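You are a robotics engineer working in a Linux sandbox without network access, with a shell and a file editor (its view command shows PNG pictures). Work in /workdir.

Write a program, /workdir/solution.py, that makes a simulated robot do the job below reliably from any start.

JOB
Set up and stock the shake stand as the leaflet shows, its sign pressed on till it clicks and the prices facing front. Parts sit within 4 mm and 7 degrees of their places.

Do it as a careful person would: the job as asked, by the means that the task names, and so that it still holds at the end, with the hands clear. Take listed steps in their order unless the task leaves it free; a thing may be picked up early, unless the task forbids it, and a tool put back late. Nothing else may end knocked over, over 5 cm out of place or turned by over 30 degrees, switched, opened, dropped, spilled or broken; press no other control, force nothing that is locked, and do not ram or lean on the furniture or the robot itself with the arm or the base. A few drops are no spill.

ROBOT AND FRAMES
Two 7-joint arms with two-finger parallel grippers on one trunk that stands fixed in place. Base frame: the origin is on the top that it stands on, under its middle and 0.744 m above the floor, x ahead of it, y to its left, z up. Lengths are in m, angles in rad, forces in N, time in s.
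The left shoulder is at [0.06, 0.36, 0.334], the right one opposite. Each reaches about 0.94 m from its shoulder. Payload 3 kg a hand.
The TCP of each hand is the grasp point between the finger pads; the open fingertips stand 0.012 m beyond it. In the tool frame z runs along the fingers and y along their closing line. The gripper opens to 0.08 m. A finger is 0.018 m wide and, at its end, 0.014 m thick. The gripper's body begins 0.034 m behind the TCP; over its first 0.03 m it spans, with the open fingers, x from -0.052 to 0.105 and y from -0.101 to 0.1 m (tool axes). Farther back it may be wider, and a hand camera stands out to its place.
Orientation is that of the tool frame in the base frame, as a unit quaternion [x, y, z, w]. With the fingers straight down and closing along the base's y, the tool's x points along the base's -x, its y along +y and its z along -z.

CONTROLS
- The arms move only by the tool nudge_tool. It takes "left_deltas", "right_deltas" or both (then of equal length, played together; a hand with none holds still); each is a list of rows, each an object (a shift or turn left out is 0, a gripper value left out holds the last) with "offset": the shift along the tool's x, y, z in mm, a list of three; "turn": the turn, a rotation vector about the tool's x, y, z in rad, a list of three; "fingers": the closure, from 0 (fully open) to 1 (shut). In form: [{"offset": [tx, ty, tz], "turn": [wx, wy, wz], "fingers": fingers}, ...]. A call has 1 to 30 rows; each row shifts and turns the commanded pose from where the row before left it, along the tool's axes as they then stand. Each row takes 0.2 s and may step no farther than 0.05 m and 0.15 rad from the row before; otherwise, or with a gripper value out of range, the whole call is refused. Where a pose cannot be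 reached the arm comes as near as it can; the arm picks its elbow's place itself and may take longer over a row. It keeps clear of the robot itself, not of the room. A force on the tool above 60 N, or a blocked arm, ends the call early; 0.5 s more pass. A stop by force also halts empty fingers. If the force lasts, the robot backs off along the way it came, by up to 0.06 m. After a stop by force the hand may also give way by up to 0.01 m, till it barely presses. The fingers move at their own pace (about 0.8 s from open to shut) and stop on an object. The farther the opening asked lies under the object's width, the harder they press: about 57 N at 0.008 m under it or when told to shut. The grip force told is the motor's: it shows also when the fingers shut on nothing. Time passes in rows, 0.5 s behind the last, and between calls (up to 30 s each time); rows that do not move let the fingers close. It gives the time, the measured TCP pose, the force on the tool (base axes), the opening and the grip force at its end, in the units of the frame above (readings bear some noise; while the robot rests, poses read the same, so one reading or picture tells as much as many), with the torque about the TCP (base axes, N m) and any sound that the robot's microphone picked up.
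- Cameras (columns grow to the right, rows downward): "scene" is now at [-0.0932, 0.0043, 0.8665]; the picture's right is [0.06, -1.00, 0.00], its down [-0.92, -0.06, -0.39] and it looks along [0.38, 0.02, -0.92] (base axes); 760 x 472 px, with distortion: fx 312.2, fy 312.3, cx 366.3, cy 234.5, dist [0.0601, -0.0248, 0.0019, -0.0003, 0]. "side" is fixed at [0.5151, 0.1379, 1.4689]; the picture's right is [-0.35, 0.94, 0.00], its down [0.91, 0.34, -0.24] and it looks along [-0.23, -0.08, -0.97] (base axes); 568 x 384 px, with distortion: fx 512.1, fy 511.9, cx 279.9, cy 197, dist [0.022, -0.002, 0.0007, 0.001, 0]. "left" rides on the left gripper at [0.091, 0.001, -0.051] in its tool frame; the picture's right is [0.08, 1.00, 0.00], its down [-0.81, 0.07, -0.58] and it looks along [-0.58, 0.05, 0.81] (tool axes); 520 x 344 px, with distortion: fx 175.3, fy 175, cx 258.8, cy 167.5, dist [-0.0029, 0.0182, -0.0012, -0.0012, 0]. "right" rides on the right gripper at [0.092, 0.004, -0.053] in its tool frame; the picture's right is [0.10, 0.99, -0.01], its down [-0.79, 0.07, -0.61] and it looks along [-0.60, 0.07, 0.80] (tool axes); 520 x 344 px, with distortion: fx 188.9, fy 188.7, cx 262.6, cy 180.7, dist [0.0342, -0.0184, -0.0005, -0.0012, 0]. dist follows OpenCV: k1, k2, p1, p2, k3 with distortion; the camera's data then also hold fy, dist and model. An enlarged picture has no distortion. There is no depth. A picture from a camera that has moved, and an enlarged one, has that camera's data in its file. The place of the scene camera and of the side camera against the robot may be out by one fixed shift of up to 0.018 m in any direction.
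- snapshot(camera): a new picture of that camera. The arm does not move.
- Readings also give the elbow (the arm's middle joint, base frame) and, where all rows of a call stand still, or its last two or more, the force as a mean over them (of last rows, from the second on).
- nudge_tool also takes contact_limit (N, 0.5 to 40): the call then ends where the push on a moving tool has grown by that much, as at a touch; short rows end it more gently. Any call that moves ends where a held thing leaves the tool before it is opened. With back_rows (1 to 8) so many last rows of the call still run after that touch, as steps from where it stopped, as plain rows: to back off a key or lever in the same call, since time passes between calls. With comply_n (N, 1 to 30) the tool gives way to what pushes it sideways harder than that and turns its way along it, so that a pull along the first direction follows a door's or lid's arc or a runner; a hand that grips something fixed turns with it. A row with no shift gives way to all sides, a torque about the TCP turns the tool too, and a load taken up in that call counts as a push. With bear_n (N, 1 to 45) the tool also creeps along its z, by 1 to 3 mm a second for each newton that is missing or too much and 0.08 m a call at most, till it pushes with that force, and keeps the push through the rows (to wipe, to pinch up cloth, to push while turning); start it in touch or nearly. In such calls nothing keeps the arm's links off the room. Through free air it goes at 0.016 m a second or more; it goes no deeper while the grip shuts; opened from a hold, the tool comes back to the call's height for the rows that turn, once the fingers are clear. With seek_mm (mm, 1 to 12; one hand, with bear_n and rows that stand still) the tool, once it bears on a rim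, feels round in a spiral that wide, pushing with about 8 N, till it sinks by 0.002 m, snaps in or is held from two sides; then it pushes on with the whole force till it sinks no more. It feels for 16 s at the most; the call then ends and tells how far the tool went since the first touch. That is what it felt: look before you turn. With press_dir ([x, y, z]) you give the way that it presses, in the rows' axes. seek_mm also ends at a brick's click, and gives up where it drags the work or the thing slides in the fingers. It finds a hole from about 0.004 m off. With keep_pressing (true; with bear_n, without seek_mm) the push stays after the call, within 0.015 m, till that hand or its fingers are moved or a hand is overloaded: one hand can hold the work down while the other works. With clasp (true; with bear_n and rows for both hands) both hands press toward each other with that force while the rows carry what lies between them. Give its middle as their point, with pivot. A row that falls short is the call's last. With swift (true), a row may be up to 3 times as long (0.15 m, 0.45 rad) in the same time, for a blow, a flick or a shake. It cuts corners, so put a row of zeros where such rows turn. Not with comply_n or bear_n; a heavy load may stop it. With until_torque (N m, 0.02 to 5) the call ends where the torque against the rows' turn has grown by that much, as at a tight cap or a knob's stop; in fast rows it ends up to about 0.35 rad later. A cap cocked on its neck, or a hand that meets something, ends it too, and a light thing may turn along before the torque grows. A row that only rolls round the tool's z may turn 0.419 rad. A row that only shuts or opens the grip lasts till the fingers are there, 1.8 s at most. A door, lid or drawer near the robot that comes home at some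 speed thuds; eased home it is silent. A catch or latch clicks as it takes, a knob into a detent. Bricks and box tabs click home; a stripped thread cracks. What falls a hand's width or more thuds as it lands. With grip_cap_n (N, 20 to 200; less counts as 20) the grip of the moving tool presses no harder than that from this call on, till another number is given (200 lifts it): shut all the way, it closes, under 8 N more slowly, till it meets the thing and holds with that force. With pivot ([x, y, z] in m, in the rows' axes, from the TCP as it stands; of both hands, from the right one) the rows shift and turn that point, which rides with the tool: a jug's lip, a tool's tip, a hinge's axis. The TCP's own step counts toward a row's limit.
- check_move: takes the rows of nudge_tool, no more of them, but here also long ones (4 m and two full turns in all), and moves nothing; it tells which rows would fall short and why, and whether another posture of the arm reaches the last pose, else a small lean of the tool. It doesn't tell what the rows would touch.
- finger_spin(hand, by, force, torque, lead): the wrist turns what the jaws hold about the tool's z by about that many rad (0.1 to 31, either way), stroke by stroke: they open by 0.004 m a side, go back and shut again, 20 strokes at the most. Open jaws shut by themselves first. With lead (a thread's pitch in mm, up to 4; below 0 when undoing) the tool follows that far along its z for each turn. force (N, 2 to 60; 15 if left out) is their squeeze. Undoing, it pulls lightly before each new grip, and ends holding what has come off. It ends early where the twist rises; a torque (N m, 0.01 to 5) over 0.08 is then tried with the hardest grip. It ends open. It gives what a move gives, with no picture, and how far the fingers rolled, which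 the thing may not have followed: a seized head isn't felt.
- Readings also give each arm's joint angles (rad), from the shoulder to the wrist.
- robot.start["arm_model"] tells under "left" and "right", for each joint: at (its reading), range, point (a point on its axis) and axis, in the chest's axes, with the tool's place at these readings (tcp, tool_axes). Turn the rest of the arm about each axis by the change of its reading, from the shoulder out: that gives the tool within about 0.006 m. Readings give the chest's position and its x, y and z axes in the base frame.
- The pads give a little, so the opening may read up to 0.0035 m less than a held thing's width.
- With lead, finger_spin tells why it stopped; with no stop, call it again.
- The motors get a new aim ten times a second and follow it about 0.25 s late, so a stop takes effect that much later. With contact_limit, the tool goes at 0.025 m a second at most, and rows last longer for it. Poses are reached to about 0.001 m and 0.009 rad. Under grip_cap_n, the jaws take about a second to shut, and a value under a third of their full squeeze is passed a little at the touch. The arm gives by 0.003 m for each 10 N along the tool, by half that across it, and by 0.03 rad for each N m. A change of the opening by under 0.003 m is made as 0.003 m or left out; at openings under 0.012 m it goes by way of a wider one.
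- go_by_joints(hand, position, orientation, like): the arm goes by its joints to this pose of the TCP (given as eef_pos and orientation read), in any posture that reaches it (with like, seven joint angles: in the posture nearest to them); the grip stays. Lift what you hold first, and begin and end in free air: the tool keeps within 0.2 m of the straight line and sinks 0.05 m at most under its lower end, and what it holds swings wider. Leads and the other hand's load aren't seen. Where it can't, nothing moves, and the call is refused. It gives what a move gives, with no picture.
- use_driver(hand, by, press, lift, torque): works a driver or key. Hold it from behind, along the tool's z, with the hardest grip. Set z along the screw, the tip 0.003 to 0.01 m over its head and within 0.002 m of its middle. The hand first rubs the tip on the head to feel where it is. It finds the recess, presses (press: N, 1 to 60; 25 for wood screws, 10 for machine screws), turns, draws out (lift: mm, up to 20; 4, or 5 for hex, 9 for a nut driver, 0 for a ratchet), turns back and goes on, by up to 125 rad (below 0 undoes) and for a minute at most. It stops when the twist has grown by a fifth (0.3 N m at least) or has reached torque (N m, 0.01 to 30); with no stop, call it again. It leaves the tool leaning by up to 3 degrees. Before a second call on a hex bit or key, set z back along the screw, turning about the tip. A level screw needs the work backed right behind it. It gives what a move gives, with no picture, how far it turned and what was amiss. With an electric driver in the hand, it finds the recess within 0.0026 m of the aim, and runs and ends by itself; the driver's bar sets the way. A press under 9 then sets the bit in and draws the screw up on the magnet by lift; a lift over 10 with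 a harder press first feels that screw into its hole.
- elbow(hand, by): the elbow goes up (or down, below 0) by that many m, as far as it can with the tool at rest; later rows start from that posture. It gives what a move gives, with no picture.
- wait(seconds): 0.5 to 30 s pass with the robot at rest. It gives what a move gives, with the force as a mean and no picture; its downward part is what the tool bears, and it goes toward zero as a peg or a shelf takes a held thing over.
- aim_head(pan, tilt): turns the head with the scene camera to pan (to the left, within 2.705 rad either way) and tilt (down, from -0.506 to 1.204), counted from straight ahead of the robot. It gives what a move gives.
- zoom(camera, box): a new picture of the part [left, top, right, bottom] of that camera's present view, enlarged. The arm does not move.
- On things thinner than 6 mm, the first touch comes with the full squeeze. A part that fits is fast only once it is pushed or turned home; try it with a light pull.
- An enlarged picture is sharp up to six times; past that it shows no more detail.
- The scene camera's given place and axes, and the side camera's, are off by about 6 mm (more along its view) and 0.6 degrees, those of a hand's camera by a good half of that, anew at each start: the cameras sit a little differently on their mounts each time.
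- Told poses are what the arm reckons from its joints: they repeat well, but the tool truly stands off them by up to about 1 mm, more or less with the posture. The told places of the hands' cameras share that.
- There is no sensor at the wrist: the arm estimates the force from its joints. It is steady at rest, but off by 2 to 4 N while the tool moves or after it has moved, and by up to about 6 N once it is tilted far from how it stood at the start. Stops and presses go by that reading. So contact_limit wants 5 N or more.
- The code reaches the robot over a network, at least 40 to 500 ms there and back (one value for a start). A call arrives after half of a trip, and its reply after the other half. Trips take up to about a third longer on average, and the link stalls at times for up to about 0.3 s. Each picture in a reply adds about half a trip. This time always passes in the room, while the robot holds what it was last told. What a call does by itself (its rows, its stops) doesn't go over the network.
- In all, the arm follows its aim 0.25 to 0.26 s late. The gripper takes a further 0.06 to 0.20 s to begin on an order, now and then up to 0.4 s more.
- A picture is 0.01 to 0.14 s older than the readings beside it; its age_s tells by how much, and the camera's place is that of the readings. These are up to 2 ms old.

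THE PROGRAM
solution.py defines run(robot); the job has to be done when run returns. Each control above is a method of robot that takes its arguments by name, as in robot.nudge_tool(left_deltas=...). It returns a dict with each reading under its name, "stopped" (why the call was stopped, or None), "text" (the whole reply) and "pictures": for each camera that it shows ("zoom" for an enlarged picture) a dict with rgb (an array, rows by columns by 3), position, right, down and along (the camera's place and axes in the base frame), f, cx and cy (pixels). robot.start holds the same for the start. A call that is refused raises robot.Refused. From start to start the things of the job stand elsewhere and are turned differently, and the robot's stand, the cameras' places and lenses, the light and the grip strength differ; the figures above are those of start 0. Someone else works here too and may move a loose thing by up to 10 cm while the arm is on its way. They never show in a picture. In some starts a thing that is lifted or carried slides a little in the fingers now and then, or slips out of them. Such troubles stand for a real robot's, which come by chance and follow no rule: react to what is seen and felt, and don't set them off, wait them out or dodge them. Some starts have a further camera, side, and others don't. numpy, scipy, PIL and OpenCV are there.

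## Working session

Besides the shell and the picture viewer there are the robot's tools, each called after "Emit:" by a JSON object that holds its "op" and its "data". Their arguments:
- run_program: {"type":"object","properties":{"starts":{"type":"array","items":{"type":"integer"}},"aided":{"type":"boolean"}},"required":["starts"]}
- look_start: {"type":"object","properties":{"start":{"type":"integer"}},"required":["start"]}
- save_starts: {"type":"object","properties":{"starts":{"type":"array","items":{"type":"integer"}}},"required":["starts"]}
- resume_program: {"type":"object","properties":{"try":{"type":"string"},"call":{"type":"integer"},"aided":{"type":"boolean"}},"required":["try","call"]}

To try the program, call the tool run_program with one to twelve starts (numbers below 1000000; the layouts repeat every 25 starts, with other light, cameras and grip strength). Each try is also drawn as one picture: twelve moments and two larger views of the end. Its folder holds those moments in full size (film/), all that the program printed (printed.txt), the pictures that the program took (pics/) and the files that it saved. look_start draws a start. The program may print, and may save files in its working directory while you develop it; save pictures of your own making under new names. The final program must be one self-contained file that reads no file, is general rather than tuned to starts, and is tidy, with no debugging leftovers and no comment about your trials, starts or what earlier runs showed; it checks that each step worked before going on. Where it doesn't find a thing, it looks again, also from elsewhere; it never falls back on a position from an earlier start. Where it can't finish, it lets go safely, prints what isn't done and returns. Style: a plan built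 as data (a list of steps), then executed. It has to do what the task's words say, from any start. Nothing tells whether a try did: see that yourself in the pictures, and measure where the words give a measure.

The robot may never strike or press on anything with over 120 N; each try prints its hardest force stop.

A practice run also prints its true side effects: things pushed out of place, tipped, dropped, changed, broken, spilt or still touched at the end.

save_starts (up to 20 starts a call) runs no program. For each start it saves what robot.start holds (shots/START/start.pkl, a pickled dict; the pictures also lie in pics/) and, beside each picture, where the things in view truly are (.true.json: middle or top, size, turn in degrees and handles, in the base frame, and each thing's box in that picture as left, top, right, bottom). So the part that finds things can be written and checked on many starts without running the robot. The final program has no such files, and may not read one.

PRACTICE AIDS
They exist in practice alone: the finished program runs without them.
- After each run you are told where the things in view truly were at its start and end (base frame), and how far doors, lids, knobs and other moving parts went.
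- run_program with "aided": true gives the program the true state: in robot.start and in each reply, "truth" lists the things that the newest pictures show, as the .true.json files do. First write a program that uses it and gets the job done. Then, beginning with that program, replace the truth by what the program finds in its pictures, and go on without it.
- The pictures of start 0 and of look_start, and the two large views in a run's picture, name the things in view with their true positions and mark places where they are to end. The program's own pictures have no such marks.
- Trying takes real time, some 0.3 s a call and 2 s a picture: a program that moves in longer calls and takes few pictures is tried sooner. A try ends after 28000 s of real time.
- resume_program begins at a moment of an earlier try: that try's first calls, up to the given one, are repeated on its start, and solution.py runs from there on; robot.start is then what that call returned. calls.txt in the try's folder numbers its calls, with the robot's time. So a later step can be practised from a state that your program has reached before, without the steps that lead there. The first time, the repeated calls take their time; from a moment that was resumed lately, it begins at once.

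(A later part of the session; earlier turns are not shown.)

```bash
cd /workdir && cat src/50_rig.py src/60_motion.py src/65_scene.py
```

```text
# ---------------------------------------------------------------------------
# The robot's controls
# ---------------------------------------------------------------------------

FULL_OPENING = 0.08


class Rig:
    """Calls the robot and keeps its latest readings."""

    def __init__(self, robot):
        self.robot = robot
        self.readings = robot.start
        self.arms = {hand: Arm(hand, robot.start) for hand in HANDS}
        self.trunk = Obstacles(trunk_solids(self.arms.values()))
        self.feet = Obstacles(feet_solids(self.arms.values()))
        self.aims = {hand: self.pose(hand) for hand in HANDS}
        self.sounds = ""

    def call(self, control, **arguments):
        try:
            reply = getattr(self.robot, control)(**arguments)
        except self.robot.Refused as refusal:
            raise NoWay(f"{control} was refused: {refusal}") from refusal
        if "left_eef_pos" in reply:
            self.readings = reply
        self.sounds += str(reply.get("heard") or "")
        return reply

    def pose(self, hand):
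        pose = shift(*self.readings[f"{hand}_eef_pos"])
        pose[:3, :3] = Rotation.from_quat(self.readings[f"{hand}_orientation"]).as_matrix()
        return pose

    def joints(self, hand):
        return np.array(self.readings[f"{hand}_joint angles"])

    def opening(self, hand):
        return self.readings[f"{hand}_opening"]

    def force(self, hand):
        return np.array(self.readings[f"{hand}_contact_force"])

    @staticmethod
    def rows(start, poses, speed):
        """Rows that lead through the poses at about that speed."""
        rows = []
        for pose in poses:
            distance, angle = gap_between(start, pose)
            count = int(max(distance / (0.2 * speed), angle / 0.12)) + 1
            stages = [blend(start, pose, k / count) for k in range(count + 1)]
            for a, b in zip(stages, stages[1:]):
                step = inverse(a) @ b
                rows.append({"offset": (step[:3, 3] / MM).tolist(), "turn": rotation_vector(step).tolist()})
            start = pose
        return rows

    def nudge(self, hand, rows, **options):
        return self.call("nudge_tool", **{f"{hand}_deltas": rows}, **options)

    def glide(self, hand, *poses, speed=0.1, **options):
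        """Moves the tool straight through the poses; tells whether nothing stopped it."""
        rows = self.rows(self.aims[hand], poses, speed) + [{}]
        for first in range(0, len(rows), 30):
            if self.nudge(hand, rows[first:first + 30], **options)["stopped"]:
                self.aims[hand] = self.pose(hand)
                return False
        return self.arrived(hand, poses[-1])

    def arrived(self, hand, aim):
        distance, angle = gap_between(self.pose(hand), aim)
        there = distance < 0.004 and angle < 0.03
        self.aims[hand] = aim if there else self.pose(hand)
        return there

    def swing(self, hand, goal, halvings=3):
        """Moves straight by the joints, in legs that keep the tool near a line; tells whether it kept to them."""
        arm, start = self.arms[hand], self.joints(hand)
        poses = arm.frames(np.linspace(start, goal, 13))[:, 7]
        track, end = poses[:, :3, 3], poses[-1]
        bulge = np.linalg.norm(track - np.linspace(track[0], track[-1], 13), axis=1).max()
        if not halvings or (bulge < 0.15 and track[:, 2].min() > track[[0, -1], 2].min() - 0.035):
            with suppress(NoWay):
                reply = self.call("go_by_joints", hand=hand, position=end[:3, 3].tolist(), like=goal.tolist(),
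                                  orientation=Rotation.from_matrix(end[:3, :3]).as_quat().tolist())
                if not self.arrived(hand, end) and reply["stopped"]:
                    raise Trouble(f"the {hand} arm was stopped: {reply['stopped']}")
                return self.stands_like(hand, goal)
        if halvings:
            return self.swing(hand, (start + goal) / 2, halvings - 1) and self.swing(hand, goal, halvings - 1)
        return self.glide(hand, *poses[4::4]) and self.stands_like(hand, goal)

    def stands_like(self, hand, joints):
        """Whether all the arm's links are close to where that posture has them."""
        here, there = Arm.balls(self.arms[hand].frames([self.joints(hand), joints]))
        return np.linalg.norm(here - there, axis=1).max() < 0.06

    def set_opening(self, hand, opening, **options):
        closure = float(np.clip(1 - opening / FULL_OPENING, 0, 1))
        self.nudge(hand, [{"fingers": closure}, {}], **options)


# ---------------------------------------------------------------------------
# Free space and paths
# ---------------------------------------------------------------------------

SELF_GAP = 0.012
FOLD_GAP = 0.035
ARM_GAP = 0.045
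LINK_GAP = 0.012
TRAVEL_GAP = 0.022
CRUISE = 0.14
JOINT_WEIGHT = np.array([1.0, 1.0, 0.8, 0.8, 0.5, 0.5, 0.25])
LINK_RADII = LINK_BALLS[:, 4] * MM


def ball_gaps(points_a, radii_a, points_b, radii_b):
    """Least gap between two sets of balls, for each posture."""
    square = ((points_a ** 2).sum(-1)[..., :, None] + (points_b ** 2).sum(-1)[..., None, :]
              - 2 * points_a @ np.swapaxes(points_b, -1, -2))
    return (np.sqrt(np.maximum(square, 0)) - radii_a[:, None] - radii_b).min(axis=(-1, -2))


class Space:
    """The room that one arm has, with a given load, among given solids."""

    def __init__(self, rig, hand, solids, load=(), other_joints=None):
        self.arm = rig.arms[hand]
        self.things, self.trunk, self.feet = Obstacles(solids), rig.trunk, rig.feet
        balls = np.concatenate([HAND_BALLS, FINGER_SWEEP, *[np.pad(part.points(), ((0, 0), (0, 1))) for part in load]])
        self.points, self.radii = balls[:, :3], balls[:, 3]
        other = other_hand(hand)
        frames = rig.arms[other].frames(rig.joints(other) if other_joints is None else other_joints)
        other_balls = np.concatenate([HAND_BALLS[HAND_BALLS[:, 3] > 0.015], [[0, 0, -0.03, 0.06]]])
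        self.other_points = np.concatenate([Arm.balls(frames)[0], apply(frames[0, 7], other_balls[:, :3])])
        self.other_radii = np.concatenate([LINK_RADII, other_balls[:, 3]]) + ARM_GAP - SELF_GAP

    def hand_gap(self, poses):
        """Gap from the hand and its load to the things, for each tool pose."""
        points = carried_points(np.reshape(poses, (-1, 4, 4)), self.points)
        return (self.things.distance(points) - self.radii).min(axis=1)

    def finger_gap(self, poses, opening):
        """Gap from the bare hand, at that opening, to the things."""
        balls = np.concatenate([HAND_BALLS, finger_balls(opening)])
        return (self.things.distance(carried_points(poses, balls[:, :3])) - balls[:, 3]).min(axis=1)

    def hand_trunk_gap(self, poses):
        points = carried_points(np.reshape(poses, (-1, 4, 4)), self.points)
        return (self.trunk.distance(points) - self.radii).min(axis=1)

    def link_gaps(self, frames):
        """Gaps from the links to the things, and from the arm to the rest of the robot."""
        links, hand = Arm.balls(frames), carried_points(frames[:, 7], self.points)
        number = LINK_BALLS[:, 0]
        moving, wrist, shoulder = number >= 3, number >= 5, number <= 2
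        far_from_hand = (number <= 4) | ((number == 5) & (LINK_BALLS[:, 3] < -100))
        to_things = (self.things.distance(links[:, moving]) - LINK_RADII[moving]).min(axis=1)
        to_robot = np.minimum.reduce([
            (self.trunk.distance(links[:, moving]) - LINK_RADII[moving]).min(axis=1),
            ball_gaps(links[:, wrist], LINK_RADII[wrist], links[:, shoulder], LINK_RADII[shoulder]),
            ball_gaps(hand, self.radii, links[:, far_from_hand], LINK_RADII[far_from_hand]),
            ball_gaps(links, LINK_RADII, self.other_points, self.other_radii),
            ball_gaps(hand, self.radii, self.other_points, self.other_radii)])
        return to_things, to_robot

    def fold_gap(self, frames):
        """Gap from the forearm and the gripper's body to the shoulder and the arms' feet."""
        links, number = Arm.balls(frames), LINK_BALLS[:, 0]
        points = np.concatenate([links[:, number >= 5], carried_points(frames[:, 7], HAND_BALLS[:, :3])], axis=1)
        radii = np.concatenate([LINK_RADII[number >= 5], HAND_BALLS[:, 3] + 0.01])
        return np.minimum(ball_gaps(points, radii, links[:, number <= 2], LINK_RADII[number <= 2]),
                          (self.feet.distance(points) - radii).min(axis=1))

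    def travel_room(self, joints):
        """How much more room each posture has than free travel needs."""
        frames = self.arm.frames(joints)
        to_things, to_robot = self.link_gaps(frames)
        return np.minimum.reduce([np.minimum(to_things, self.hand_gap(frames[:, 7])) - TRAVEL_GAP,
                                  np.minimum(to_robot, self.hand_trunk_gap(frames[:, 7])) - SELF_GAP,
                                  self.fold_gap(frames) - FOLD_GAP])

    def postures(self, pose):
        """Unlike postures in which the arm has room to reach a pose."""
        if self.hand_trunk_gap(pose)[0] < SELF_GAP:
            return []
        joints = self.arm.postures(pose)
        joints = joints[np.unique(np.round(joints / 0.2), axis=0, return_index=True)[1]]
        return joints[np.isfinite(self.strain(joints))] if len(joints) else []

    def best_posture(self, poses, near, joints):
        """The best way from one of the postures through a chain of close poses: its cost and its last posture."""
        if self.hand_trunk_gap(poses).min() < SELF_GAP:
            return np.inf, None
        strain = np.zeros(len(joints))
        for pose in poses:
            if len(joints):
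                joints, reached = self.arm.follow(joints, pose)
                strain = np.maximum(strain, self.strain(joints))
                keep = reached & np.isfinite(strain)
                joints, strain = joints[keep], strain[keep]
        if len(joints):
            keep = self.travel_room(joints) > -0.006
            joints, strain = joints[keep], strain[keep]
        if not len(joints):
            return np.inf, None
        cost = strain + 0.25 * joints[:, 2] ** 2 + 0.1 * joints[:, 0] ** 2 + 0.06 * joints[:, 4] ** 2
        if near is not None:
            cost = cost + 0.25 * np.linalg.norm((joints - near) * JOINT_WEIGHT, axis=1)
        return cost.min(), joints[np.argmin(cost)]

    def strain(self, joints):
        """A cost that grows as a posture nears an obstacle, a joint's end or a stretched arm."""
        frames = self.arm.frames(joints)
        to_things, to_robot = self.link_gaps(frames)
        spare = np.array([(to_things - LINK_GAP) / 0.025, (to_robot - SELF_GAP) / 0.02,
                          (self.fold_gap(frames) - FOLD_GAP) / 0.025,
                          self.arm.slack(joints) / 0.17, (joints[:, 3] - 0.75) / 0.4])
        return np.where(spare.min(axis=0) < 0, np.inf, [1.5, 1.5, 2, 4.5, 1.5] @ np.maximum(1 - spare, 0) ** 2)

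    def passes(self, a, b, need):
        count = int(np.abs((b - a) * JOINT_WEIGHT).sum() / 0.05) + 2
        samples = np.linspace(a, b, count)
        return all(self.travel_room(part).min() >= need for part in (samples[::6], samples))

    def path(self, start, goal):
        """Postures that lead from start to goal by straight joint moves, or None."""
        need = min(0.0, self.travel_room(np.array([start, goal])).min() - 0.002)
        trees = [self.raised(end, need) for end in (start, goal)]
        for up, down in sorted(itertools.product(*trees), key=self.crossing_cost):
            if self.passes(up[-1], down[-1], need):
                return self.shortened(up, need) + self.shortened(down, need)[::-1]
        chance = np.random.default_rng(0)
        for attempt in range(1500):
            centre = start + (goal - start) * chance.random()
            aim = centre + chance.normal(size=7) * (0.4 + attempt / 700)
            aim = np.clip(aim, self.arm.low + 0.15, self.arm.high - 0.15)
            if self.travel_room(aim)[0] < 0.01:
                continue
            grown = [self.grow(tree, aim, need) for tree in trees]
            if all(grown):
                return self.shortened(trees[0][-1] + trees[1][-1][-2::-1], need)
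        return None

    def crossing_cost(self, routes):
        """Prefers to cross between two routes' ends above the height of the bottles, and no higher than that."""
        tools = self.arm.frames([route[-1] for route in routes])[:, 7]
        lowest = (carried_points(tools, self.points)[..., 2] - self.radii).min(axis=1)
        far = np.linalg.norm(tools[0, :2, 3] - tools[1, :2, 3]) > 0.05
        return sum(map(len, routes)) + 100 * far * np.maximum(CRUISE - lowest, 0).sum()

    def raised(self, joints, need):
        """Routes that lift the tool straight up from a posture."""
        routes = [[joints]]
        for _ in range(4):
            last = routes[-1][-1]
            (higher,), (reached,) = self.arm.follow(last, shift(z=0.06) @ self.arm.tool(last))
            if not reached or self.arm.slack(higher) < 2 * JOINT_SLACK or not self.passes(last, higher, need):
                break
            routes.append(routes[-1] + [higher])
        return routes

    def grow(self, routes, aim, need):
        """Extends the nearest route toward the aim; tells whether it got there."""
        route = min(routes, key=lambda r: np.linalg.norm((r[-1] - aim) * JOINT_WEIGHT))
        for share in (1.0, 0.5, 0.2):
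            end = route[-1] + (aim - route[-1]) * share
            if self.passes(route[-1], end, need):
                routes.append(route + [end])
                return share == 1.0
        return False

    def shortened(self, route, need):
        short, at = [route[0]], 0
        while at < len(route) - 1:
            at = next(k for k in range(len(route) - 1, at, -1)
                      if k == at + 1 or self.passes(route[at], route[k], need))
            short.append(route[at])
        return short


def other_hand(hand):
    return HANDS[1 - HANDS.index(hand)]


# ---------------------------------------------------------------------------
# What is known of the table, and looking at it
# ---------------------------------------------------------------------------

PARKED = np.array([-1.2, -0.3, 0.0, 2.1, 0.0, 1.3, 0.0])
LOOK_TILT = 0.35
OBLIQUE = (30, 65, 115, 150, -30, -65, -115, -150)
EVERYWHERE = (-2000, 2000)
WALL = box((-5, 2000), EVERYWHERE, EVERYWHERE)


def direction(azimuth, elevation):
    azimuth, elevation = np.radians([azimuth, elevation])
    return np.array([np.cos(azimuth) * np.cos(elevation), np.sin(azimuth) * np.cos(elevation), np.sin(elevation)])


def directions(azimuths, elevations, pose=np.eye(4)):
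    """Ways to look from, in degrees; the azimuths count from the pose's x axis."""
    heading = np.degrees(yaw_of(pose))
    return [direction(heading + azimuth, elevation) for elevation in elevations for azimuth in azimuths]


def good_first(choices, cost):
    """Of choices that begin with their cost: those under that cost as they come, then the others, best first."""
    others = []
    for choice in choices:
        if choice[0] < cost:
            yield choice
        else:
            others.append(choice)
    yield from sorted(others, key=lambda choice: choice[0])


class Scene:
    """The things found so far, the cameras that look at them and the arms' ways between them."""

    def __init__(self, rig):
        self.rig = rig
        self.scale, self.table = 1.0, -0.005
        self.things = []
        self.held = {}
        self.stock = {}
        self.furniture = [WALL.placed(shift(0.6))]
        self.unexplored = [box(EVERYWHERE, EVERYWHERE, (-100, 300))]
        self.mounts = {hand: np.eye(4) for hand in HANDS}
        self.viewfinders = {hand: View(hand, rig.call("snapshot", camera=hand)["pictures"][hand], np.eye(4))
                            for hand in HANDS}
        self.brackets = {hand: inverse(rig.pose(hand)) @ self.viewfinders[hand].told for hand in HANDS}

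    def imagined(self):
        """A copy in which the things can be moved in thought."""
        scene = copy(self)
        scene.things = deepcopy(self.things)
        return scene

    def every(self, kind):
        return [thing for thing in self.things if thing.kind == kind]

    def the(self, kind):
        return self.every(kind)[0]

    def spot(self, support, place, own_turn, way_out):
        """A spot on a support, given in the mm of that thing's shape."""
        return Spot(shift(*np.multiply(place, self.scale * MM)) @ own_turn, support, way_out)

    def resting_on(self, support):
        """The things that a support carries, also by way of each other."""
        direct = [thing for thing in self.things if thing.support is support]
        return direct + [higher for thing in direct for higher in self.resting_on(thing)]

    def correct(self, thing, pose):
        """Takes a thing to be at another pose, with all that it carries."""
        change = pose @ inverse(thing.pose)
        for part in [thing, *self.resting_on(thing)]:
            part.pose = change @ part.pose
        for hand, (part, grip) in self.held.items():
            if part is thing:
                self.held[hand] = part, replace(grip, pose=inverse(pose) @ self.rig.pose(hand))

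    def follow_hands(self):
        for hand, (part, grip) in self.held.items():
            part.pose = self.rig.pose(hand) @ inverse(grip.pose)

    def points(self, *things):
        self.follow_hands()
        return np.concatenate([solid.points(0.04) for thing in things for solid in thing.solids(self.scale)])

    def solids(self, without=()):
        self.follow_hands()
        return [solid for thing in self.things if thing not in without for solid in thing.solids(self.scale)]

    def room(self):
        """The table, the furniture, and whatever may stand to the left and right of the job's things."""
        ys = self.points(*self.things)[:, 1] / MM if self.things else np.array(EVERYWHERE)
        sides = (max(ys.max(), 250) + 130, 3000), (-3000, min(ys.min(), -350) - 130)
        return [box(EVERYWHERE, EVERYWHERE, (-100, self.table / MM)), *self.furniture, *self.unexplored,
                *[box((100, 2000), side, (0, 220)) for side in sides]]

    def space(self, hand, other_joints=None):
        part, grip = self.held.get(hand, (None, None))
        load = part.solids(self.scale, inverse(grip.pose)) if part else ()
        return Space(self.rig, hand, self.room() + self.solids([part]), load, other_joints)

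    def is_at(self, hand, joints):
        return np.abs(self.rig.joints(hand) - joints).max() < 0.05

    def travel(self, hand, joints):
        """Takes an arm to a posture by a free way, and seeks a new way if the arm strays from it."""
        for _ in range(3):
            route = [] if self.is_at(hand, joints) else self.space(hand).path(self.rig.joints(hand), joints)
            if route is not None and all(self.rig.swing(hand, posture) for posture in route[1:]):
                return
        raise NoWay(f"the {hand} arm has no free way")

    def clear_for(self, hand):
        """Parks the other arm, unless it holds something."""
        if other_hand(hand) not in self.held:
            self.travel(other_hand(hand), PARKED)

    def covers(self, camera):
        """The parts of the robot that may stand in a camera's way."""
        solids = trunk_solids(self.rig.arms.values())
        for hand, arm in self.rig.arms.items():
            parts = HAND_SOLIDS + finger_solids(self.rig.opening(hand))
            if hand != camera:
                parts = parts + CAMERA_SOLIDS
            solids += [part.grown(2 * MM).placed(self.rig.pose(hand)) for part in parts]
            balls = zip(Arm.balls(arm.frames(self.rig.joints(hand)))[0], LINK_BALLS)
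            solids += [Solid(shift(*middle), np.full(3, ball[4] * MM), True) for middle, ball in balls
                       if hand != camera or ball[0] < 5]
        return solids

    def picture(self, hand, points=None, margin=0.012):
        """A new view from a hand's camera: the whole picture, or one enlarged to the points."""
        if points is None:
            picture = self.rig.call("snapshot", camera=hand)["pictures"][hand]
        else:
            finder = self.viewfinders[hand]
            finder.pose = self.rig.pose(hand) @ self.brackets[hand] @ self.mounts[hand]
            pixels = finder.project(points)
            pad = margin * finder.focal[0] / np.linalg.norm(points - finder.eye, axis=1).mean()
            low, high = np.clip([pixels.min(axis=0) - pad, pixels.max(axis=0) + pad], 0, finder.size)
            half = finder.size / 2 * np.clip(((high - low) / finder.size).max(), 1 / 6, 1)
            middle = np.clip((low + high) / 2, half, finder.size - half)
            corners = np.concatenate([middle - half, middle + half]).tolist()
            picture = self.rig.call("zoom", camera=hand, box=corners)["pictures"]["zoom"]
        return View(hand, picture, self.mounts[hand], self.covers(hand))

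    def viewpoints(self, hand, points, ways, distance, hiding=(), rolls=8):
        """Postures from which the hand's camera sees the points: (cost, joints, camera pose), best first."""
        other = other_hand(hand)
        space, found = self.space(hand, None if other in self.held else PARKED), []
        middle = (points.min(axis=0) + points.max(axis=0)) / 2
        holder = [solid.placed(self.rig.pose(other)) for solid in HAND_SOLIDS + CAMERA_SOLIDS if other in self.held]
        in_the_way = Obstacles([*hiding, *holder, *trunk_solids(self.rig.arms.values())])
        for way in ways:
            hidden = in_the_way.hide(middle + distance * way - 0.015 * UP, points, 0.5 * MM).mean()
            if hidden > 0.8:
                continue
            eye = (shift(*middle) @ turn(z=np.arctan2(way[1], way[0])) @ turn(y=np.arccos(way[2]))
                   @ shift(z=distance) @ FINGERS_DOWN)
            for roll in np.linspace(0, 2 * np.pi, rolls, endpoint=False):
                tool = eye @ turn(z=roll) @ turn(y=LOOK_TILT) @ shift(*-self.brackets[hand][:3, 3])
                if space.hand_gap(tool)[0] > TRAVEL_GAP:
                    cost, joints = space.best_posture([tool], self.rig.joints(hand), space.postures(tool))
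                    if joints is not None:
                        found.append((cost + 6 * hidden, joints, tool @ self.brackets[hand]))
        return sorted(found, key=lambda viewpoint: viewpoint[0])

    def stand_at(self, hand, joints):
        """Brings an arm to rest in a posture, with the other out of its way and empty fingers out of the view."""
        self.clear_for(hand)
        if hand not in self.held and self.rig.opening(hand) < 0.07:
            self.rig.set_opening(hand, FULL_OPENING)
        if not self.is_at(hand, joints):
            self.travel(hand, joints)
            self.rig.call("wait", seconds=0.5)

    def view_from(self, hand, joints, points=None, margin=0.012):
        self.stand_at(hand, joints)
        return self.picture(hand, points, margin)

    def look_at(self, points, ways, distance=0.25, hiding=(), margin=0.012):
        """Takes a free hand's camera to where it sees the points from one of the ways."""
        hands = sorted((hand for hand in HANDS if hand not in self.held), key=lambda hand: (
            np.linalg.norm(points.mean(axis=0) - self.rig.arms[hand].shoulder) + 0.2 * self.is_at(hand, PARKED)))
        choices = ((cost + 4 * farther, hand, joints) for farther, hand in itertools.product((0.0, 0.1, 0.2), hands)
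                   for cost, joints, _ in self.viewpoints(hand, points, ways, distance + farther, hiding)[:2])
        for _, hand, joints in good_first(choices, 3.5):
            with suppress(NoWay):
                return self.view_from(hand, joints, points, margin)
        raise NoWay("the cameras find no place to look from")

    def measure(self, thing, views, spreads, least=0.6, firmness=0.3):
        """Fits a thing's pose to the views; tells whether it is there. Only the base is fitted without its load."""
        load = [thing] if thing.kind == "base" else [thing, *self.resting_on(thing)]
        solids = self.solids(load)
        found = fit(views, assembly(load, self.scale), thing.pose, self.scale, spreads, solids)
        there = found.share >= least and found.firmness >= firmness
        if there:
            self.correct(thing, found.pose)
        return there
```

```bash
cd /workdir && cat src/45_things.py src/30_solids.py; cat dev/ld.py dev/sim.py; cat dev/hooks.py
```

```text
# ---------------------------------------------------------------------------
# The things of the job, in mm at their nominal size. Each has its origin in
# the middle of its underside, its width along x and its front toward -y.
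# ---------------------------------------------------------------------------

FLOOR = 14.4
LANES = (-60.0, 0.0, 60.0)
ROWS = {"back": 30.6, "front": -23.4}
PANEL_SLOT = 71.55
TICKET_SLOT = -71.3
TRAY_MIDDLE = 3.6
CLIP_DEPTH = 10.0
RACK_FLOOR = 6.0
HALF_TURN = turn(z=np.pi)

# The leaflet's sheet (x to the right, y up the page), its drawing from above, and the caps in that.
SHEET = shift(0, -0.0975, 0.006) @ turn(x=np.radians(60))
DRAWING = ((60, 142), (11, 79.5))
DRAWN_LANES = (75.5, 100.7, 126)
DRAWN_ROWS = {"back": 56.5, "front": 35}


@dataclass
class Shape:
    solids: list
    edges: np.ndarray
    height: float
    turns: int = 1
    flanks: tuple = ()

    def symmetries(self):
        return [turn(z=2 * np.pi * k / self.turns) for k in range(self.turns)]

    def edges_seen_from(self, eye):
        """The edges, with the outlines of round flanks as an eye in the shape's frame sees them."""
        edges = [self.edges]
        for (radius, low, high), side in itertools.product(self.flanks, (-1, 1)):
            angle = np.arctan2(eye[1], eye[0]) + side * np.arccos(min(1.0, radius * MM / np.hypot(*eye[:2])))
            foot = radius * np.cos(angle), radius * np.sin(angle)
            edges.append(outline((*foot, low), (*foot, high)))
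        return np.concatenate(edges)


def plate_edges(x, y, low, high, corner=0.0):
    """The edges of an upright plate of half width x and half thickness y, with rounded top corners."""
    arc = [(x - corner * (1 - np.cos(a)), high - corner * (1 - np.sin(a)))
           for a in np.linspace(0, np.pi / 2, 5 if corner else 1)]
    rim = [(x, low), *arc, *[(-u, v) for u, v in arc[::-1]], (-x, low)]
    edges = [outline(*[(u, side, v) for u, v in rim], closed=True) for side in (-y, y)]
    edges += [outline((u, -0.8 * y, v), (u, 0.8 * y, v), piece=y / 2) for u, v in rim if v == low or not corner]
    return np.concatenate(edges)


def ring(radius, z):
    angles = np.linspace(0, 2 * np.pi, 28, endpoint=False)
    return outline(*[(radius * np.cos(a), radius * np.sin(a), z) for a in angles], closed=True)


def base_edges():
    edges = [outline((-93.9, -50.5, 48), (-93.9, 78.6, 48), (93.9, 78.6, 48), (93.9, -50.5, 48)),
             outline((-88.7, -50.5, 48), (-88.7, 57.7, 48), (88.7, 57.7, 48), (88.7, -50.5, 48)),
             outline((-93.9, -61.3, 26), (-93.9, -80.3, 26), (93.9, -80.3, 26), (93.9, -61.3, 26)),
             rectangle((-93.9, 93.9), (-61.3, -50.5), 40), rectangle((-88.7, 88.7), (-50.5, 57.7), FLOOR)]
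    edges += [outline((x, 78.6, FLOOR), (x, 78.6, 48)) for x in (-93.9, 93.9)]
    edges += [rectangle((x - 25.1, x + 25.1), (-75.3, -67.3), 26) for x in LANES]
    return np.concatenate(edges)


def rack_edges():
    edges = [rectangle((-150, 150), (-72, 72), z) for z in (0, 18)]
    return np.concatenate(edges + [outline((x, y, 0), (x, y, 18)) for x in (-150, 150) for y in (-72, 72)])


SHAPES = {
    "base": Shape([box((-100, 100), (-83, 83), (0, FLOOR)), box((-93.9, 93.9), (57.7, 78.6), (0, 48)),
                   box((-93.9, 93.9), (-61.3, -50.5), (0, 40)), box((-93.9, 93.9), (-80.3, -60), (0, 26)),
                   box((-93.9, -88.7), (-50.5, 70), (0, 48)), box((88.7, 93.9), (-50.5, 70), (0, 48))],
                  base_edges(), 48),
    "rack": Shape([box((-150, 150), (-72, 72), (0, 18))], rack_edges(), 18, 2),
    "panel": Shape([box((-88, 88), (-1.5, 1.5), (0, 150))], plate_edges(88, 1.5, 0, 150), 150, 2),
    "sign": Shape([box((-92, 92), (-5, 5), (0, 15)), box((-92, 92), (-2, 2), (0, 58))],
                  np.concatenate([plate_edges(92, 2, 15, 58), plate_edges(92, 5, 0, 15)]), 58, 2),
    "divider": Shape([box((-60, 60), (-1.5, 1.5), (0, 58))], plate_edges(60, 1.5, 0, 58, 13), 58, 2),
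    "ticket": Shape([box((-23, 23), (-2, 2), (0, 42))], plate_edges(23, 2, 0, 42), 42),
    "bottle": Shape([drum(25, (0, 90)), drum(21, (0, 100)), drum(17, (0, 124))], ring(17, 124), 124, 12,
                    flanks=((25, 8, 80), (17, 109, 123))),
    "leaflet": Shape([box((-210, 210), (0, 297), (-150, -0.5)).placed(SHEET)],
                     apply(SHEET, np.concatenate([rectangle((-210, 210), (0, 297), 0, 20), rectangle(*DRAWING, 0)])),
                     265),
}


@dataclass
class Spot:
    """A place on a support or on the table. The way out (mm) has its first corner just over the place's mouth."""
    offset: np.ndarray
    support: object = None
    way_out: tuple = ((0, 0, 15),)

    @property
    def pose(self):
        return self.support.pose @ self.offset if self.support else self.offset

    @property
    def ideal(self):
        """The pose that the spot has when its support stands just right."""
        return self.support.spot.ideal @ self.offset if self.clips else self.pose

    @property
    def clips(self):
        return bool(self.support) and self.support.kind == "panel"

    @property
    def corners(self):
        return apply(turn(z=yaw_of(self.support.pose) if self.support else 0), self.way_out) * MM


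@dataclass(eq=False)
class Thing:
    kind: str
    pose: np.ndarray
    spot: Spot = None
    origin: Spot = None
    flavour: int = None
    seat: str = None
    clicked: bool = False
    tried: tuple = ()

    @property
    def shape(self):
        return SHAPES[self.kind]

    @property
    def support(self):
        return self.spot and self.spot.support

    @property
    def stack(self):
        """The thing and all that is under it, from the table up."""
        return [*self.support.stack, self] if self.support else [self]

    def solids(self, scale, pose=None):
        return [solid.placed(self.pose if pose is None else pose, scale) for solid in self.shape.solids]


def assembly(things, scale):
    """One shape for things that move together, in the frame of the first."""
    solids, edges = [], []
    for thing in things:
        own = inverse(things[0].pose) @ thing.pose
        own[:3, 3] /= scale
        solids += [solid.placed(own) for solid in thing.shape.solids]
        edges.append(apply(own, thing.shape.edges))
    return Shape(solids, np.concatenate(edges), things[0].shape.height, flanks=things[0].shape.flanks)


# ---------------------------------------------------------------------------
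# Solids, and the shapes of the robot's body and hands
# ---------------------------------------------------------------------------

@dataclass
class Solid:
    """A box, or a cylinder about its z axis, given by its middle and half sizes."""
    pose: np.ndarray
    half: np.ndarray
    round: bool = False

    def placed(self, pose, scale=1.0):
        own = self.pose.copy()
        own[:3, 3] *= scale
        return Solid(pose @ own, self.half * scale, self.round)

    def grown(self, margin):
        return Solid(self.pose, self.half + margin, self.round)

    def points(self, spacing=0.025):
        """Points spread over the solid."""
        xs, ys, zs = (np.linspace(-h, h, int(2 * h / spacing) + 2) for h in self.half)
        if self.round:
            ring = np.linspace(0, 2 * np.pi, 10, endpoint=False)
            grid = [(self.half[0] * np.cos(a), self.half[0] * np.sin(a), z) for a in ring for z in zs]
        else:
            grid = list(itertools.product(xs, ys, zs))
        return apply(self.pose, grid)


def box(xs, ys, zs):
    """A box from its spans in mm."""
    spans = np.array([xs, ys, zs], float) * MM
    return Solid(shift(*spans.mean(axis=1)), np.ptp(spans, axis=1) / 2)


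def drum(radius, zs, x=0, y=0):
    """An upright cylinder from its measures in mm."""
    solid = box((x - radius, x + radius), (y - radius, y + radius), zs)
    solid.round = True
    return solid


class Obstacles:
    """Many solids, stacked for fast queries."""

    def __init__(self, solids):
        self.axes = np.array([s.pose[:3, :3] for s in solids], np.float32).reshape(-1, 3, 3)
        self.offsets = np.array([s.pose[:3, 3] @ s.pose[:3, :3] for s in solids], np.float32).reshape(-1, 3)
        self.half = np.array([s.half for s in solids], np.float32).reshape(-1, 3)
        self.round = np.array([s.round for s in solids], bool)

    def local(self, points):
        flat = np.asarray(points, np.float32).reshape(-1, 3)
        return [flat @ self.axes[:, :, k].T - self.offsets[:, k] for k in range(3)]

    def distance(self, points):
        """Signed distance from each point to the nearest solid."""
        x, y, z = self.local(points)
        x[:, self.round] = np.hypot(x[:, self.round], y[:, self.round])
        y[:, self.round] = 0
        x, y, z = (np.abs(v) - self.half[:, k] for k, v in enumerate((x, y, z)))
        outside = np.sqrt(sum(np.maximum(v, 0) ** 2 for v in (x, y, z)))
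        inside = np.minimum(np.maximum(np.maximum(x, y), z), 0)
        return (outside + inside).min(axis=1, initial=9.0).reshape(np.shape(points)[:-1])

    def hide(self, eye, points, depth=0.0):
        """Which points the solids, taken smaller by depth all round, hide from the eye."""
        ends, origin = self.local(points), self.local(eye)
        ways = [end - o for end, o in zip(ends, origin)]
        half = self.half - depth
        enter, leave = np.zeros_like(ways[0]), np.ones_like(ways[0])
        for k in range(3):
            way = np.where(np.abs(ways[k]) < 1e-9, 1e-9, ways[k])
            a, b = (-half[:, k] - origin[k]) / way, (half[:, k] - origin[k]) / way
            enter, leave = np.maximum(enter, np.minimum(a, b)), np.minimum(leave, np.maximum(a, b))
        square = np.maximum(ways[0] ** 2 + ways[1] ** 2, 1e-12)
        nearest = -(origin[0] * ways[0] + origin[1] * ways[1]) / square
        spread = nearest ** 2 - (origin[0] ** 2 + origin[1] ** 2 - half[:, 0] ** 2) / square
        spread = np.sqrt(np.maximum(spread, 0))
        enter = np.where(self.round, np.maximum(enter, nearest - spread), enter)
        leave = np.where(self.round, np.minimum(leave, nearest + spread), leave)
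        return (leave > enter).any(axis=1)


def ball_grid(xs, ys, zs, radius):
    return [(x, y, z, radius) for x in xs for y in ys for z in zs]


# Balls (x, y, z, radius) in the tool frame: the gripper's body, the block on it and its camera.
HAND_BALLS = MM * np.array(
    ball_grid([0], np.linspace(-83, 83, 9), [-53, -71, -90], 20)
    + ball_grid([-14, 14], np.linspace(-96, 96, 13), [-39], 5)
    + ball_grid([-48], [-12, 0, 12], [-49, -63, -77], 5) + ball_grid([-34], [-9, 9], [-52], 7)
    + [(92, 0, -66, 22), (66, 0, -78, 10), (45, 0, -86, 12)], float)

FINGER_SWEEP = MM * np.array(ball_grid([0], np.linspace(-45, 45, 7), [0], 12)
                             + ball_grid([0], np.linspace(-55, 55, 7), [-22], 12), float)

HAND_SOLIDS = [box((-20, 20), (-102, 102), (-106, -34)), box((-52, -28), (-16, 16), (-81, -45))]
CAMERA_SOLIDS = [box((74, 110), (-18, 18), (-84, -48)), box((20, 80), (-7, 7), (-98, -66))]


def finger_balls(opening):
    finger = np.array(ball_grid([-7, 0, 7], [2, 12], [10, 3, -4], 2)
                      + ball_grid([-5, 5], [17], [-14], 5) + ball_grid([-4, 4], [19], [-27], 7), float) * MM
    finger[:, 1] += opening / 2
    return np.concatenate([finger, finger * [1, -1, 1, 1]])


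def finger_solids(opening):
    gap = opening / 2 / MM
    return [box(xs, (side * (gap + near), side * (gap + far)), zs) for side in (-1, 1)
            for xs, near, far, zs in (((-9, 9), 0, 15, (-6, 12)), ((-10, 10), 8, 21, (-14, -6)),
                                      ((-11, 11), 12, 27, (-34, -14)))]


def feet_solids(arms):
    foot = (drum(75, (0, 45)), drum(60, (0, 260)),
            box((-155, -10), (-95, 95), (0, 45)), box((-140, 0), (-65, 65), (0, 140)))
    return [solid.placed(shift(*arm.shoulder[:2])) for arm in arms for solid in foot]


def trunk_solids(arms):
    """The head's pole and the feet of the arms."""
    lean = shift(z=0.1) @ turn(y=-0.23)
    return [drum(60, (0, 60)), box((-130, 62), (-25, 25), (50, 112)), drum(25, (0, 850)).placed(lean),
            *feet_solids(arms)]
exec(open('/workdir/dev/off.py').read())
from PIL import Image
from mont import mont
def rnd(a,k=1): return np.round(np.asarray(a,float),k).tolist()
def last(): return sorted(glob.glob('/workdir/runs/*'))[-1]
def ldv(run,n):
    if isinstance(run,int): run=glob.glob('/workdir/runs/%03d_*'%run)[0]
    d=pickle.load(open('%s/p%03d.pkl'%(run,n),'rb'));v=View.__new__(View);v.__dict__.update(d['view'])
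    v.covers=[Solid(**s) for s in v.covers];v.image=v.rgb.astype(np.float32);v.d=d;v.things=[Thing(**t) for t in d['things']]
    return v
def draw(v,items,k=2,solids=(),gain=None):
    a=v.rgb*(gain or 230/np.percentile(v.rgb,99));im=cv2.resize(np.clip(a,0,255).astype(np.uint8),None,fx=k,fy=k,interpolation=cv2.INTER_CUBIC)
    for shape,pose,s in items:
        P=moved(pose,s,np.zeros(7));e=apply(P,shape.edges_seen_from(apply(np.linalg.inv(P),v.eye)))
        ok=v.shows(e.mean(1),[x.placed(pose,s) for x in shape.solids]+list(solids),0.0003)
        for (p,q),o in zip((v.project(e)+0.5)*k-0.5,ok):
            if o: m=p+(q-p)*0.5;cv2.line(im,tuple((p*16).astype(int).tolist()),tuple((m*16).astype(int).tolist()),(255,0,0),1,cv2.LINE_AA,4)
    cv2.putText(im,str(v.__dict__.get('n','')),(3,14),0,0.5,(0,255,255))
    return Image.fromarray(im)
def recal(V,P0,s):
    M=[]
    for v in V:
        f=Fit(P0,s)
        for sp in(spread(7,7,yaw=3,size=0.05),spread(2,2,0,.4,.4,1,0.015)): f=fit([v],SHAPES['base'],f.pose,f.scale,sp)
        M+=f.matches
    return calibrate(M,P0,s,{h:np.eye(4) for h in HANDS})
def rundir(run,start): return '/workdir/runs/%03d_start%d'%(run,start)
def ldstate(run,start,title):
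    f=Fake(0);rig=Rig(f)
    for h in HANDS: rig.readings[h+'_joint angles']=PARKED
    class U(pickle.Unpickler):
        def persistent_load(s,n): return rig if n=='RIG' else globals()[n]
    for p in sorted(glob.glob(rundir(run,start)+'/state*.pkl')):
        t,j=U(open(p,'rb')).load()
        if title in t: return j
def P(p): return rnd(p[:2,3]/MM,0),round(np.degrees(yaw_of(p)))
def plan_view(sc,extra=(),k=600):
    im=np.full((int(0.85*k),int(1.4*k),3),255,np.uint8);px=lambda p:np.int32(np.c_[(0.75-p[:,1])*k,(0.75-p[:,0])*k])
    for S,c in((trunk_solids(sc.rig.arms.values()),(150,150,150)),(sc.furniture[1:],(0,150,0)),(sc.solids(),(0,0,200)),(extra,(255,0,0))):
        for s in S:
            p=s.points();cv2.polylines(im,[cv2.convexHull(px(p[p[:,2]>-0.02]))],True,c,1,cv2.LINE_AA)
    return Image.fromarray(im)
exec(open('/workdir/dev/ld.py').read());exec(open('/workdir/dev/layouts.py').read().split('def things_of')[0])
def job_of(l,k=0):
    f=Fake(k);f.snapshot=lambda camera:f.start
    job=Job(f);sc=job.scene;sc.scale=s=l['s'];sc.table=l['z'];sc.unexplored=[]
    for h in HANDS: job.rig.readings[h+'_joint angles']=PARKED
    L=l['leaflet'];ls=L['size'][0]/0.42;LP=shift(*L['centre'][:2],l['z'])@turn(z=np.radians(L['yaw']))
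    sc.furniture=[WALL.placed(shift(*LP[:3,3])@shift(0.118)@turn(z=[-.055,0,.03,-.045,.02,0,-.03,.075,.1,0,.075,.08][k%25] if k%25<12 else 0)),SHAPES['leaflet'].solids[0].placed(LP,ls).grown(5*MM)]
    rack=Thing('rack',l['rack']);sc.things=[Thing('base',l['base']),rack]
    for kind,x,y,a in RACK_SLOTS:
        sp=sc.spot(rack,(x,y,RACK_FLOOR),turn(z=np.radians(a)),OUT_OF_RACK);sc.things.append(Thing(kind,sp.pose,sp))
    rng=np.random.default_rng(k)
    for t,fl,fv in zip(sc.every('ticket'),l['flips'],rng.permutation(3)):
        t.flavour=fv
        if not fl: t.spot=replace(t.spot,offset=t.spot.offset@HALF_TURN);t.pose=t.spot.pose
    B=(list(l['bottles'])+[shift(0.3,-0.55-0.08*i,l['z']) for i in range(6)])[:6]
    sc.things+=[Thing('bottle',p,Spot(p),flavour=i%3) for i,p in enumerate(B)]
    sc.stock={(r,i):i for r in ROWS for i in range(3)}
    return job
def dry(job,kinds=None):
    sc=job.scene;out=[]
    for seat in stand_seats():
        spot=seat.spot(sc);parts=seat.parts(sc)
        txt=''
        try:
            while kinds is None or seat.kind in kinds:
                m=next_move(sc,parts,spot);parts=[m.part];txt+='%s%.1f'%(m.hand[0].upper(),m.cost)
                m.part.pose,m.part.spot=m.spot.pose,m.spot
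                if m.spot is spot: break
        except NoWay: txt+='XXX'
        seat.settle(sc,parts[0])
        if txt: out.append(seat.kind[0]+':'+txt)
    return out
def P(p): return rnd(p[:2,3]/MM,0),round(np.degrees(yaw_of(p)))


import pickle,time,traceback
KIND={'stand base':'base','punched back panel':'panel','header sign':'sign','lane divider':'divider','price ticket':'ticket','shake bottle':'bottle','slotted block':'rack'}
TRUTHF=open('truth.txt','w');SWINGS=open('swings.txt','w');LOGF=open('log.txt','w');DEV={'n':0,'t':0,'truth':[],'t0':time.time()}
def log(*a): print('[%d|%.0f|%.0f]'%(DEV.get('calls',0),DEV['t'],time.time()-DEV['t0']),*a,file=LOGF,flush=True)
def rnd(a,k=1): return np.round(np.asarray(a,float),k).tolist()
_call=Rig.call
def call(self,control,**k):
    DEV['calls']=DEV.get('calls',0)+1
    if control=='go_by_joints': q0=self.joints(k['hand'])
    try: r=_call(self,control,**k)
    except Trouble as e:
        log('   REFUSED',e,*((k['hand'],q0.tolist(),rnd(k['like'],3)) if control=='go_by_joints' else ()));raise
    if control=='go_by_joints':
        print(k['hand'],q0.tolist(),rnd(k['like'],3),round(r['t']-DEV['t'],1),file=SWINGS,flush=True)
        if np.abs(self.joints(k['hand'])-k['like']).max()>0.12: log('   ODD POSTURE',k['hand'],q0.tolist(),rnd(k['like'],3),self.joints(k['hand']).tolist())
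    DEV['t']=r.get('t',DEV['t'])
    if control in('zoom','snapshot'):
        DEV['truth']=r.get('truth') or []
        for t in DEV['truth']:
            if 'size' in t:
                L=DEV.setdefault('seen',{}).setdefault(t['name'],[])
                if not any(np.linalg.norm(np.subtract(c,t['centre']))<0.004 for c in L): L.append(t['centre']);print(DEV['calls'],round(DEV['t']),t['name'],t['centre'],t['yaw'],t['tilt'],file=TRUTHF,flush=True)
    if control=='nudge_tool' and ('near' in r['text'] or 'short' in r['text']): log('   ?',[l[:200] for l in r['text'].split(chr(10)) if 'short' in l or 'near' in l])
    if r.get('stopped') or r.get('heard'): log('   !',control,(r.get('stopped') or '')[:200].replace('the force on the tool changed by as much as was asked','touch').split('; the commanded')[0],r.get('heard'))
    return r
Rig.call=call
_picture=Scene.picture
def picture(self,camera,*a,**k):
    v=_picture(self,camera,*a,**k);DEV['n']+=1;v.n=DEV['n']
    d={k:x for k,x in v.__dict__.items() if k not in('image','covers')};d['covers']=[s.__dict__ for s in v.covers];self.solids()
    pickle.dump(dict(view=d,truth=DEV['truth'],scale=self.scale,table=self.table,things=[{k:x for k,x in t.__dict__.items() if k in('kind','pose','flavour')} for t in self.things],state={k:v for k,v in self.rig.readings.items() if k not in('pictures','arm_model','truth')}),open('p%03d.pkl'%v.n,'wb'))
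    return v
Scene.picture=picture
def true_error(thing,scale):
    c=[t for t in DEV['truth'] if KIND.get(t['name'])==thing.kind and 'size' in t]
    if not c: return ''
    M=thing.pose@shift(z=thing.shape.height*scale*MM/2)
    t=min(c,key=lambda t:np.linalg.norm(t['centre']-M[:3,3]))
    return 'TRUE %s yaw %.1f tilt %s'%(rnd(apply(inverse(M),t['centre'])/MM),(t['yaw']-np.degrees(yaw_of(M))+45)%90-45,t['tilt'])
_fit=fit
def fit(*a,**k):
    DEV['fit']=_fit(*a,**k);return DEV['fit']
_measure=Scene.measure
def measure(self,thing,views,*a,**k):
    self.solids();old=thing.pose;ok=_measure(self,thing,views,*a,**k);d=inverse(old)@DEV['fit'].pose
    log('  measure',thing.kind,[v.n for v in views],ok,'%.2f/%.2f'%(DEV['fit'].share,DEV['fit'].firmness),'moved',rnd(d[:3,3]/MM),rnd(np.degrees(rotation_vector(d))),true_error(thing,self.scale))
    return ok
Scene.measure=measure

def wrap(owner,name,before=None,after=None):
    f=getattr(owner,name) if isinstance(owner,type) else owner[name]
    def g(*a,**k):
        if before: log(name,*before(*a,**k))
        r=f(*a,**k)
        if after: log(name,'->',*after(r,*a,**k))
        return r
    setattr(owner,name,g) if isinstance(owner,type) else owner.__setitem__(name,g)
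_print=print
def print(*a,**k):
    _print(*a,**k)
    if 'file' not in k: log('PRINT',*a)
def P(p): return rnd(p[:3,3]/MM,0),round(np.degrees(yaw_of(p)))
class Pick(pickle.Pickler):
    def persistent_id(s,o):
        if isinstance(o,type) and o.__name__ in globals() and globals()[o.__name__] is o and o.__module__==Job.__module__: return o.__name__
        if isinstance(o,Rig): return 'RIG'
def verdict(robot):
    sc=DEV['job'].scene;T=robot.snapshot(camera='scene').get('truth');out=[];worst=0
    if not T: return
    for seat in stand_seats():
        t=Thing(seat.kind,np.eye(4));seat.settle(sc,t);M=t.spot.ideal@shift(z=t.shape.height*sc.scale*MM/2)
        c=min([x for x in T if KIND.get(x['name'])==seat.kind and 'size' in x] or [dict(centre=[9,9,9],yaw=0,tilt=0)],key=lambda x:np.linalg.norm(x['centre']-M[:3,3]))
        d=apply(inverse(M),c['centre'])/MM;n=360/t.shape.turns;a=0 if seat.kind=='bottle' else (c['yaw']-np.degrees(yaw_of(M))+n/2)%n-n/2
        if seat.kind=='divider': a=(a+45)%90-45
        worst=max(worst,np.linalg.norm(d))
        if np.linalg.norm(d)>2.8 or abs(a)>4 or c['tilt']>4: out.append('%s %s %.0f %s'%(seat.name,rnd(d,1),a,c['tilt']))
    print('VERDICT worst %.1f'%worst,*out[:3])
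def save_state(j,s):
    DEV['job']=j
    v=j.survey.views;j.survey.views=[]
    try: Pick(open('state%04d.pkl'%DEV.get('calls',0),'wb')).dump((s.title,j))
    finally: j.survey.views=v
    return ['=====',s.title]
def load_state(robot,path):
    rig=Rig(robot)
    class U(pickle.Unpickler):
        def persistent_load(s,n): return rig if n=='RIG' else globals()[n]
    return U(open(path,'rb')).load()
wrap(globals(),'carry_out',save_state)
wrap(globals(),'hunt',None,lambda r,v,kind,*a:[kind,[('%.2f'%c,*P(p)[0][:2]) for c,p,s in r[:8]]])
wrap(globals(),'next_move',None,lambda m,sc,parts,spot:[m.hand,m.part.kind,m.part.flavour,'cost %.2f grip %.2f'%(m.cost,m.grip.cost),'direct' if m.spot is spot else ('VIA',P(m.spot.pose))])
wrap(Survey,'fit_support',None,lambda f,s,v,*a:[v.n,'%.2f'%f.share,P(f.pose),'%.3f'%f.scale])
wrap(Survey,'read_ticket',None,lambda r,s,t,v:[r,round(np.degrees(yaw_of(t.pose))),[x['yaw'] for x in DEV['truth'] if x['name']=='price ticket' and 'size' in x and np.hypot(*(x['centre']-t.pose[:3,3])[:2])<0.02]])
wrap(globals(),'better_place',None,lambda m,sc,seats:[P(sc.the('base').pose),m and (m.hand,P(m.spot.pose)) or 'stay'])
wrap(Handler,'shove',lambda s,m:['SHOVE',m.part.kind])
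wrap(Job,'sits',None,lambda r,j,seat,v:[r,rnd(np.multiply(miss_of(j.scene,seat.parts(j.scene)[0]),(1000,57.3))) if seat.parts(j.scene)[0].seat else '-'])
wrap(Survey,'calibrate',None,lambda r,s:[s.scene.scale,s.scene.table,{h:(rnd(m[:3,3]/MM),rnd(rotation_vector(m)*1000)) for h,m in s.scene.mounts.items()}])
wrap(Survey,'read_leaflet',None,lambda r,s:['%.2f'%DEV['fit'].share,rnd(np.exp(s.lane_colours),0),list(s.scene.stock.values())])
wrap(Survey,'name_flavours',None,lambda r,s,parts,c,f:[(p.flavour,P(p.pose),rnd(x,2)) for p,x in zip(parts,c)])
wrap(Handler,'sink',None,lambda r,s,h,mouth,tool,b:[r,'left',rnd((s.rig.pose(h)-tool)[:3,3]@s.scene.the('base').pose[:3,:3]/MM),'open',s.rig.opening(h),'F',s.rig.readings[h+'_contact_force']])
wrap(Handler,'grasp',None,lambda r,s,m:[s.rig.opening(m.hand),'%.4f'%m.grip.width,s.rig.readings[m.hand+'_grip_force']])
wrap(Handler,'shift_to',None,lambda r,s,h,sp:[s.rig.readings[h+'_contact_force'],s.rig.readings[h+'_moment'],rnd((s.rig.pose(h)@inverse(s.scene.held[h][1].pose)-sp.ideal)[:3,3]/MM)])
wrap(Handler,'measure_hold',lambda s,h:['HOLD'])
_run=run
def run(robot):
    try:
        if 'RESUME' in globals():
            title,job=load_state(robot,RESUME);plan=make_plan();plan=plan[[s.title for s in plan].index(title):]
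            globals()['make_plan']=lambda:plan;Job.__init__=lambda s,r:s.__dict__.update(job.__dict__)
        _run(robot);verdict(robot)
    except Exception: log('CRASH',traceback.format_exc())
```

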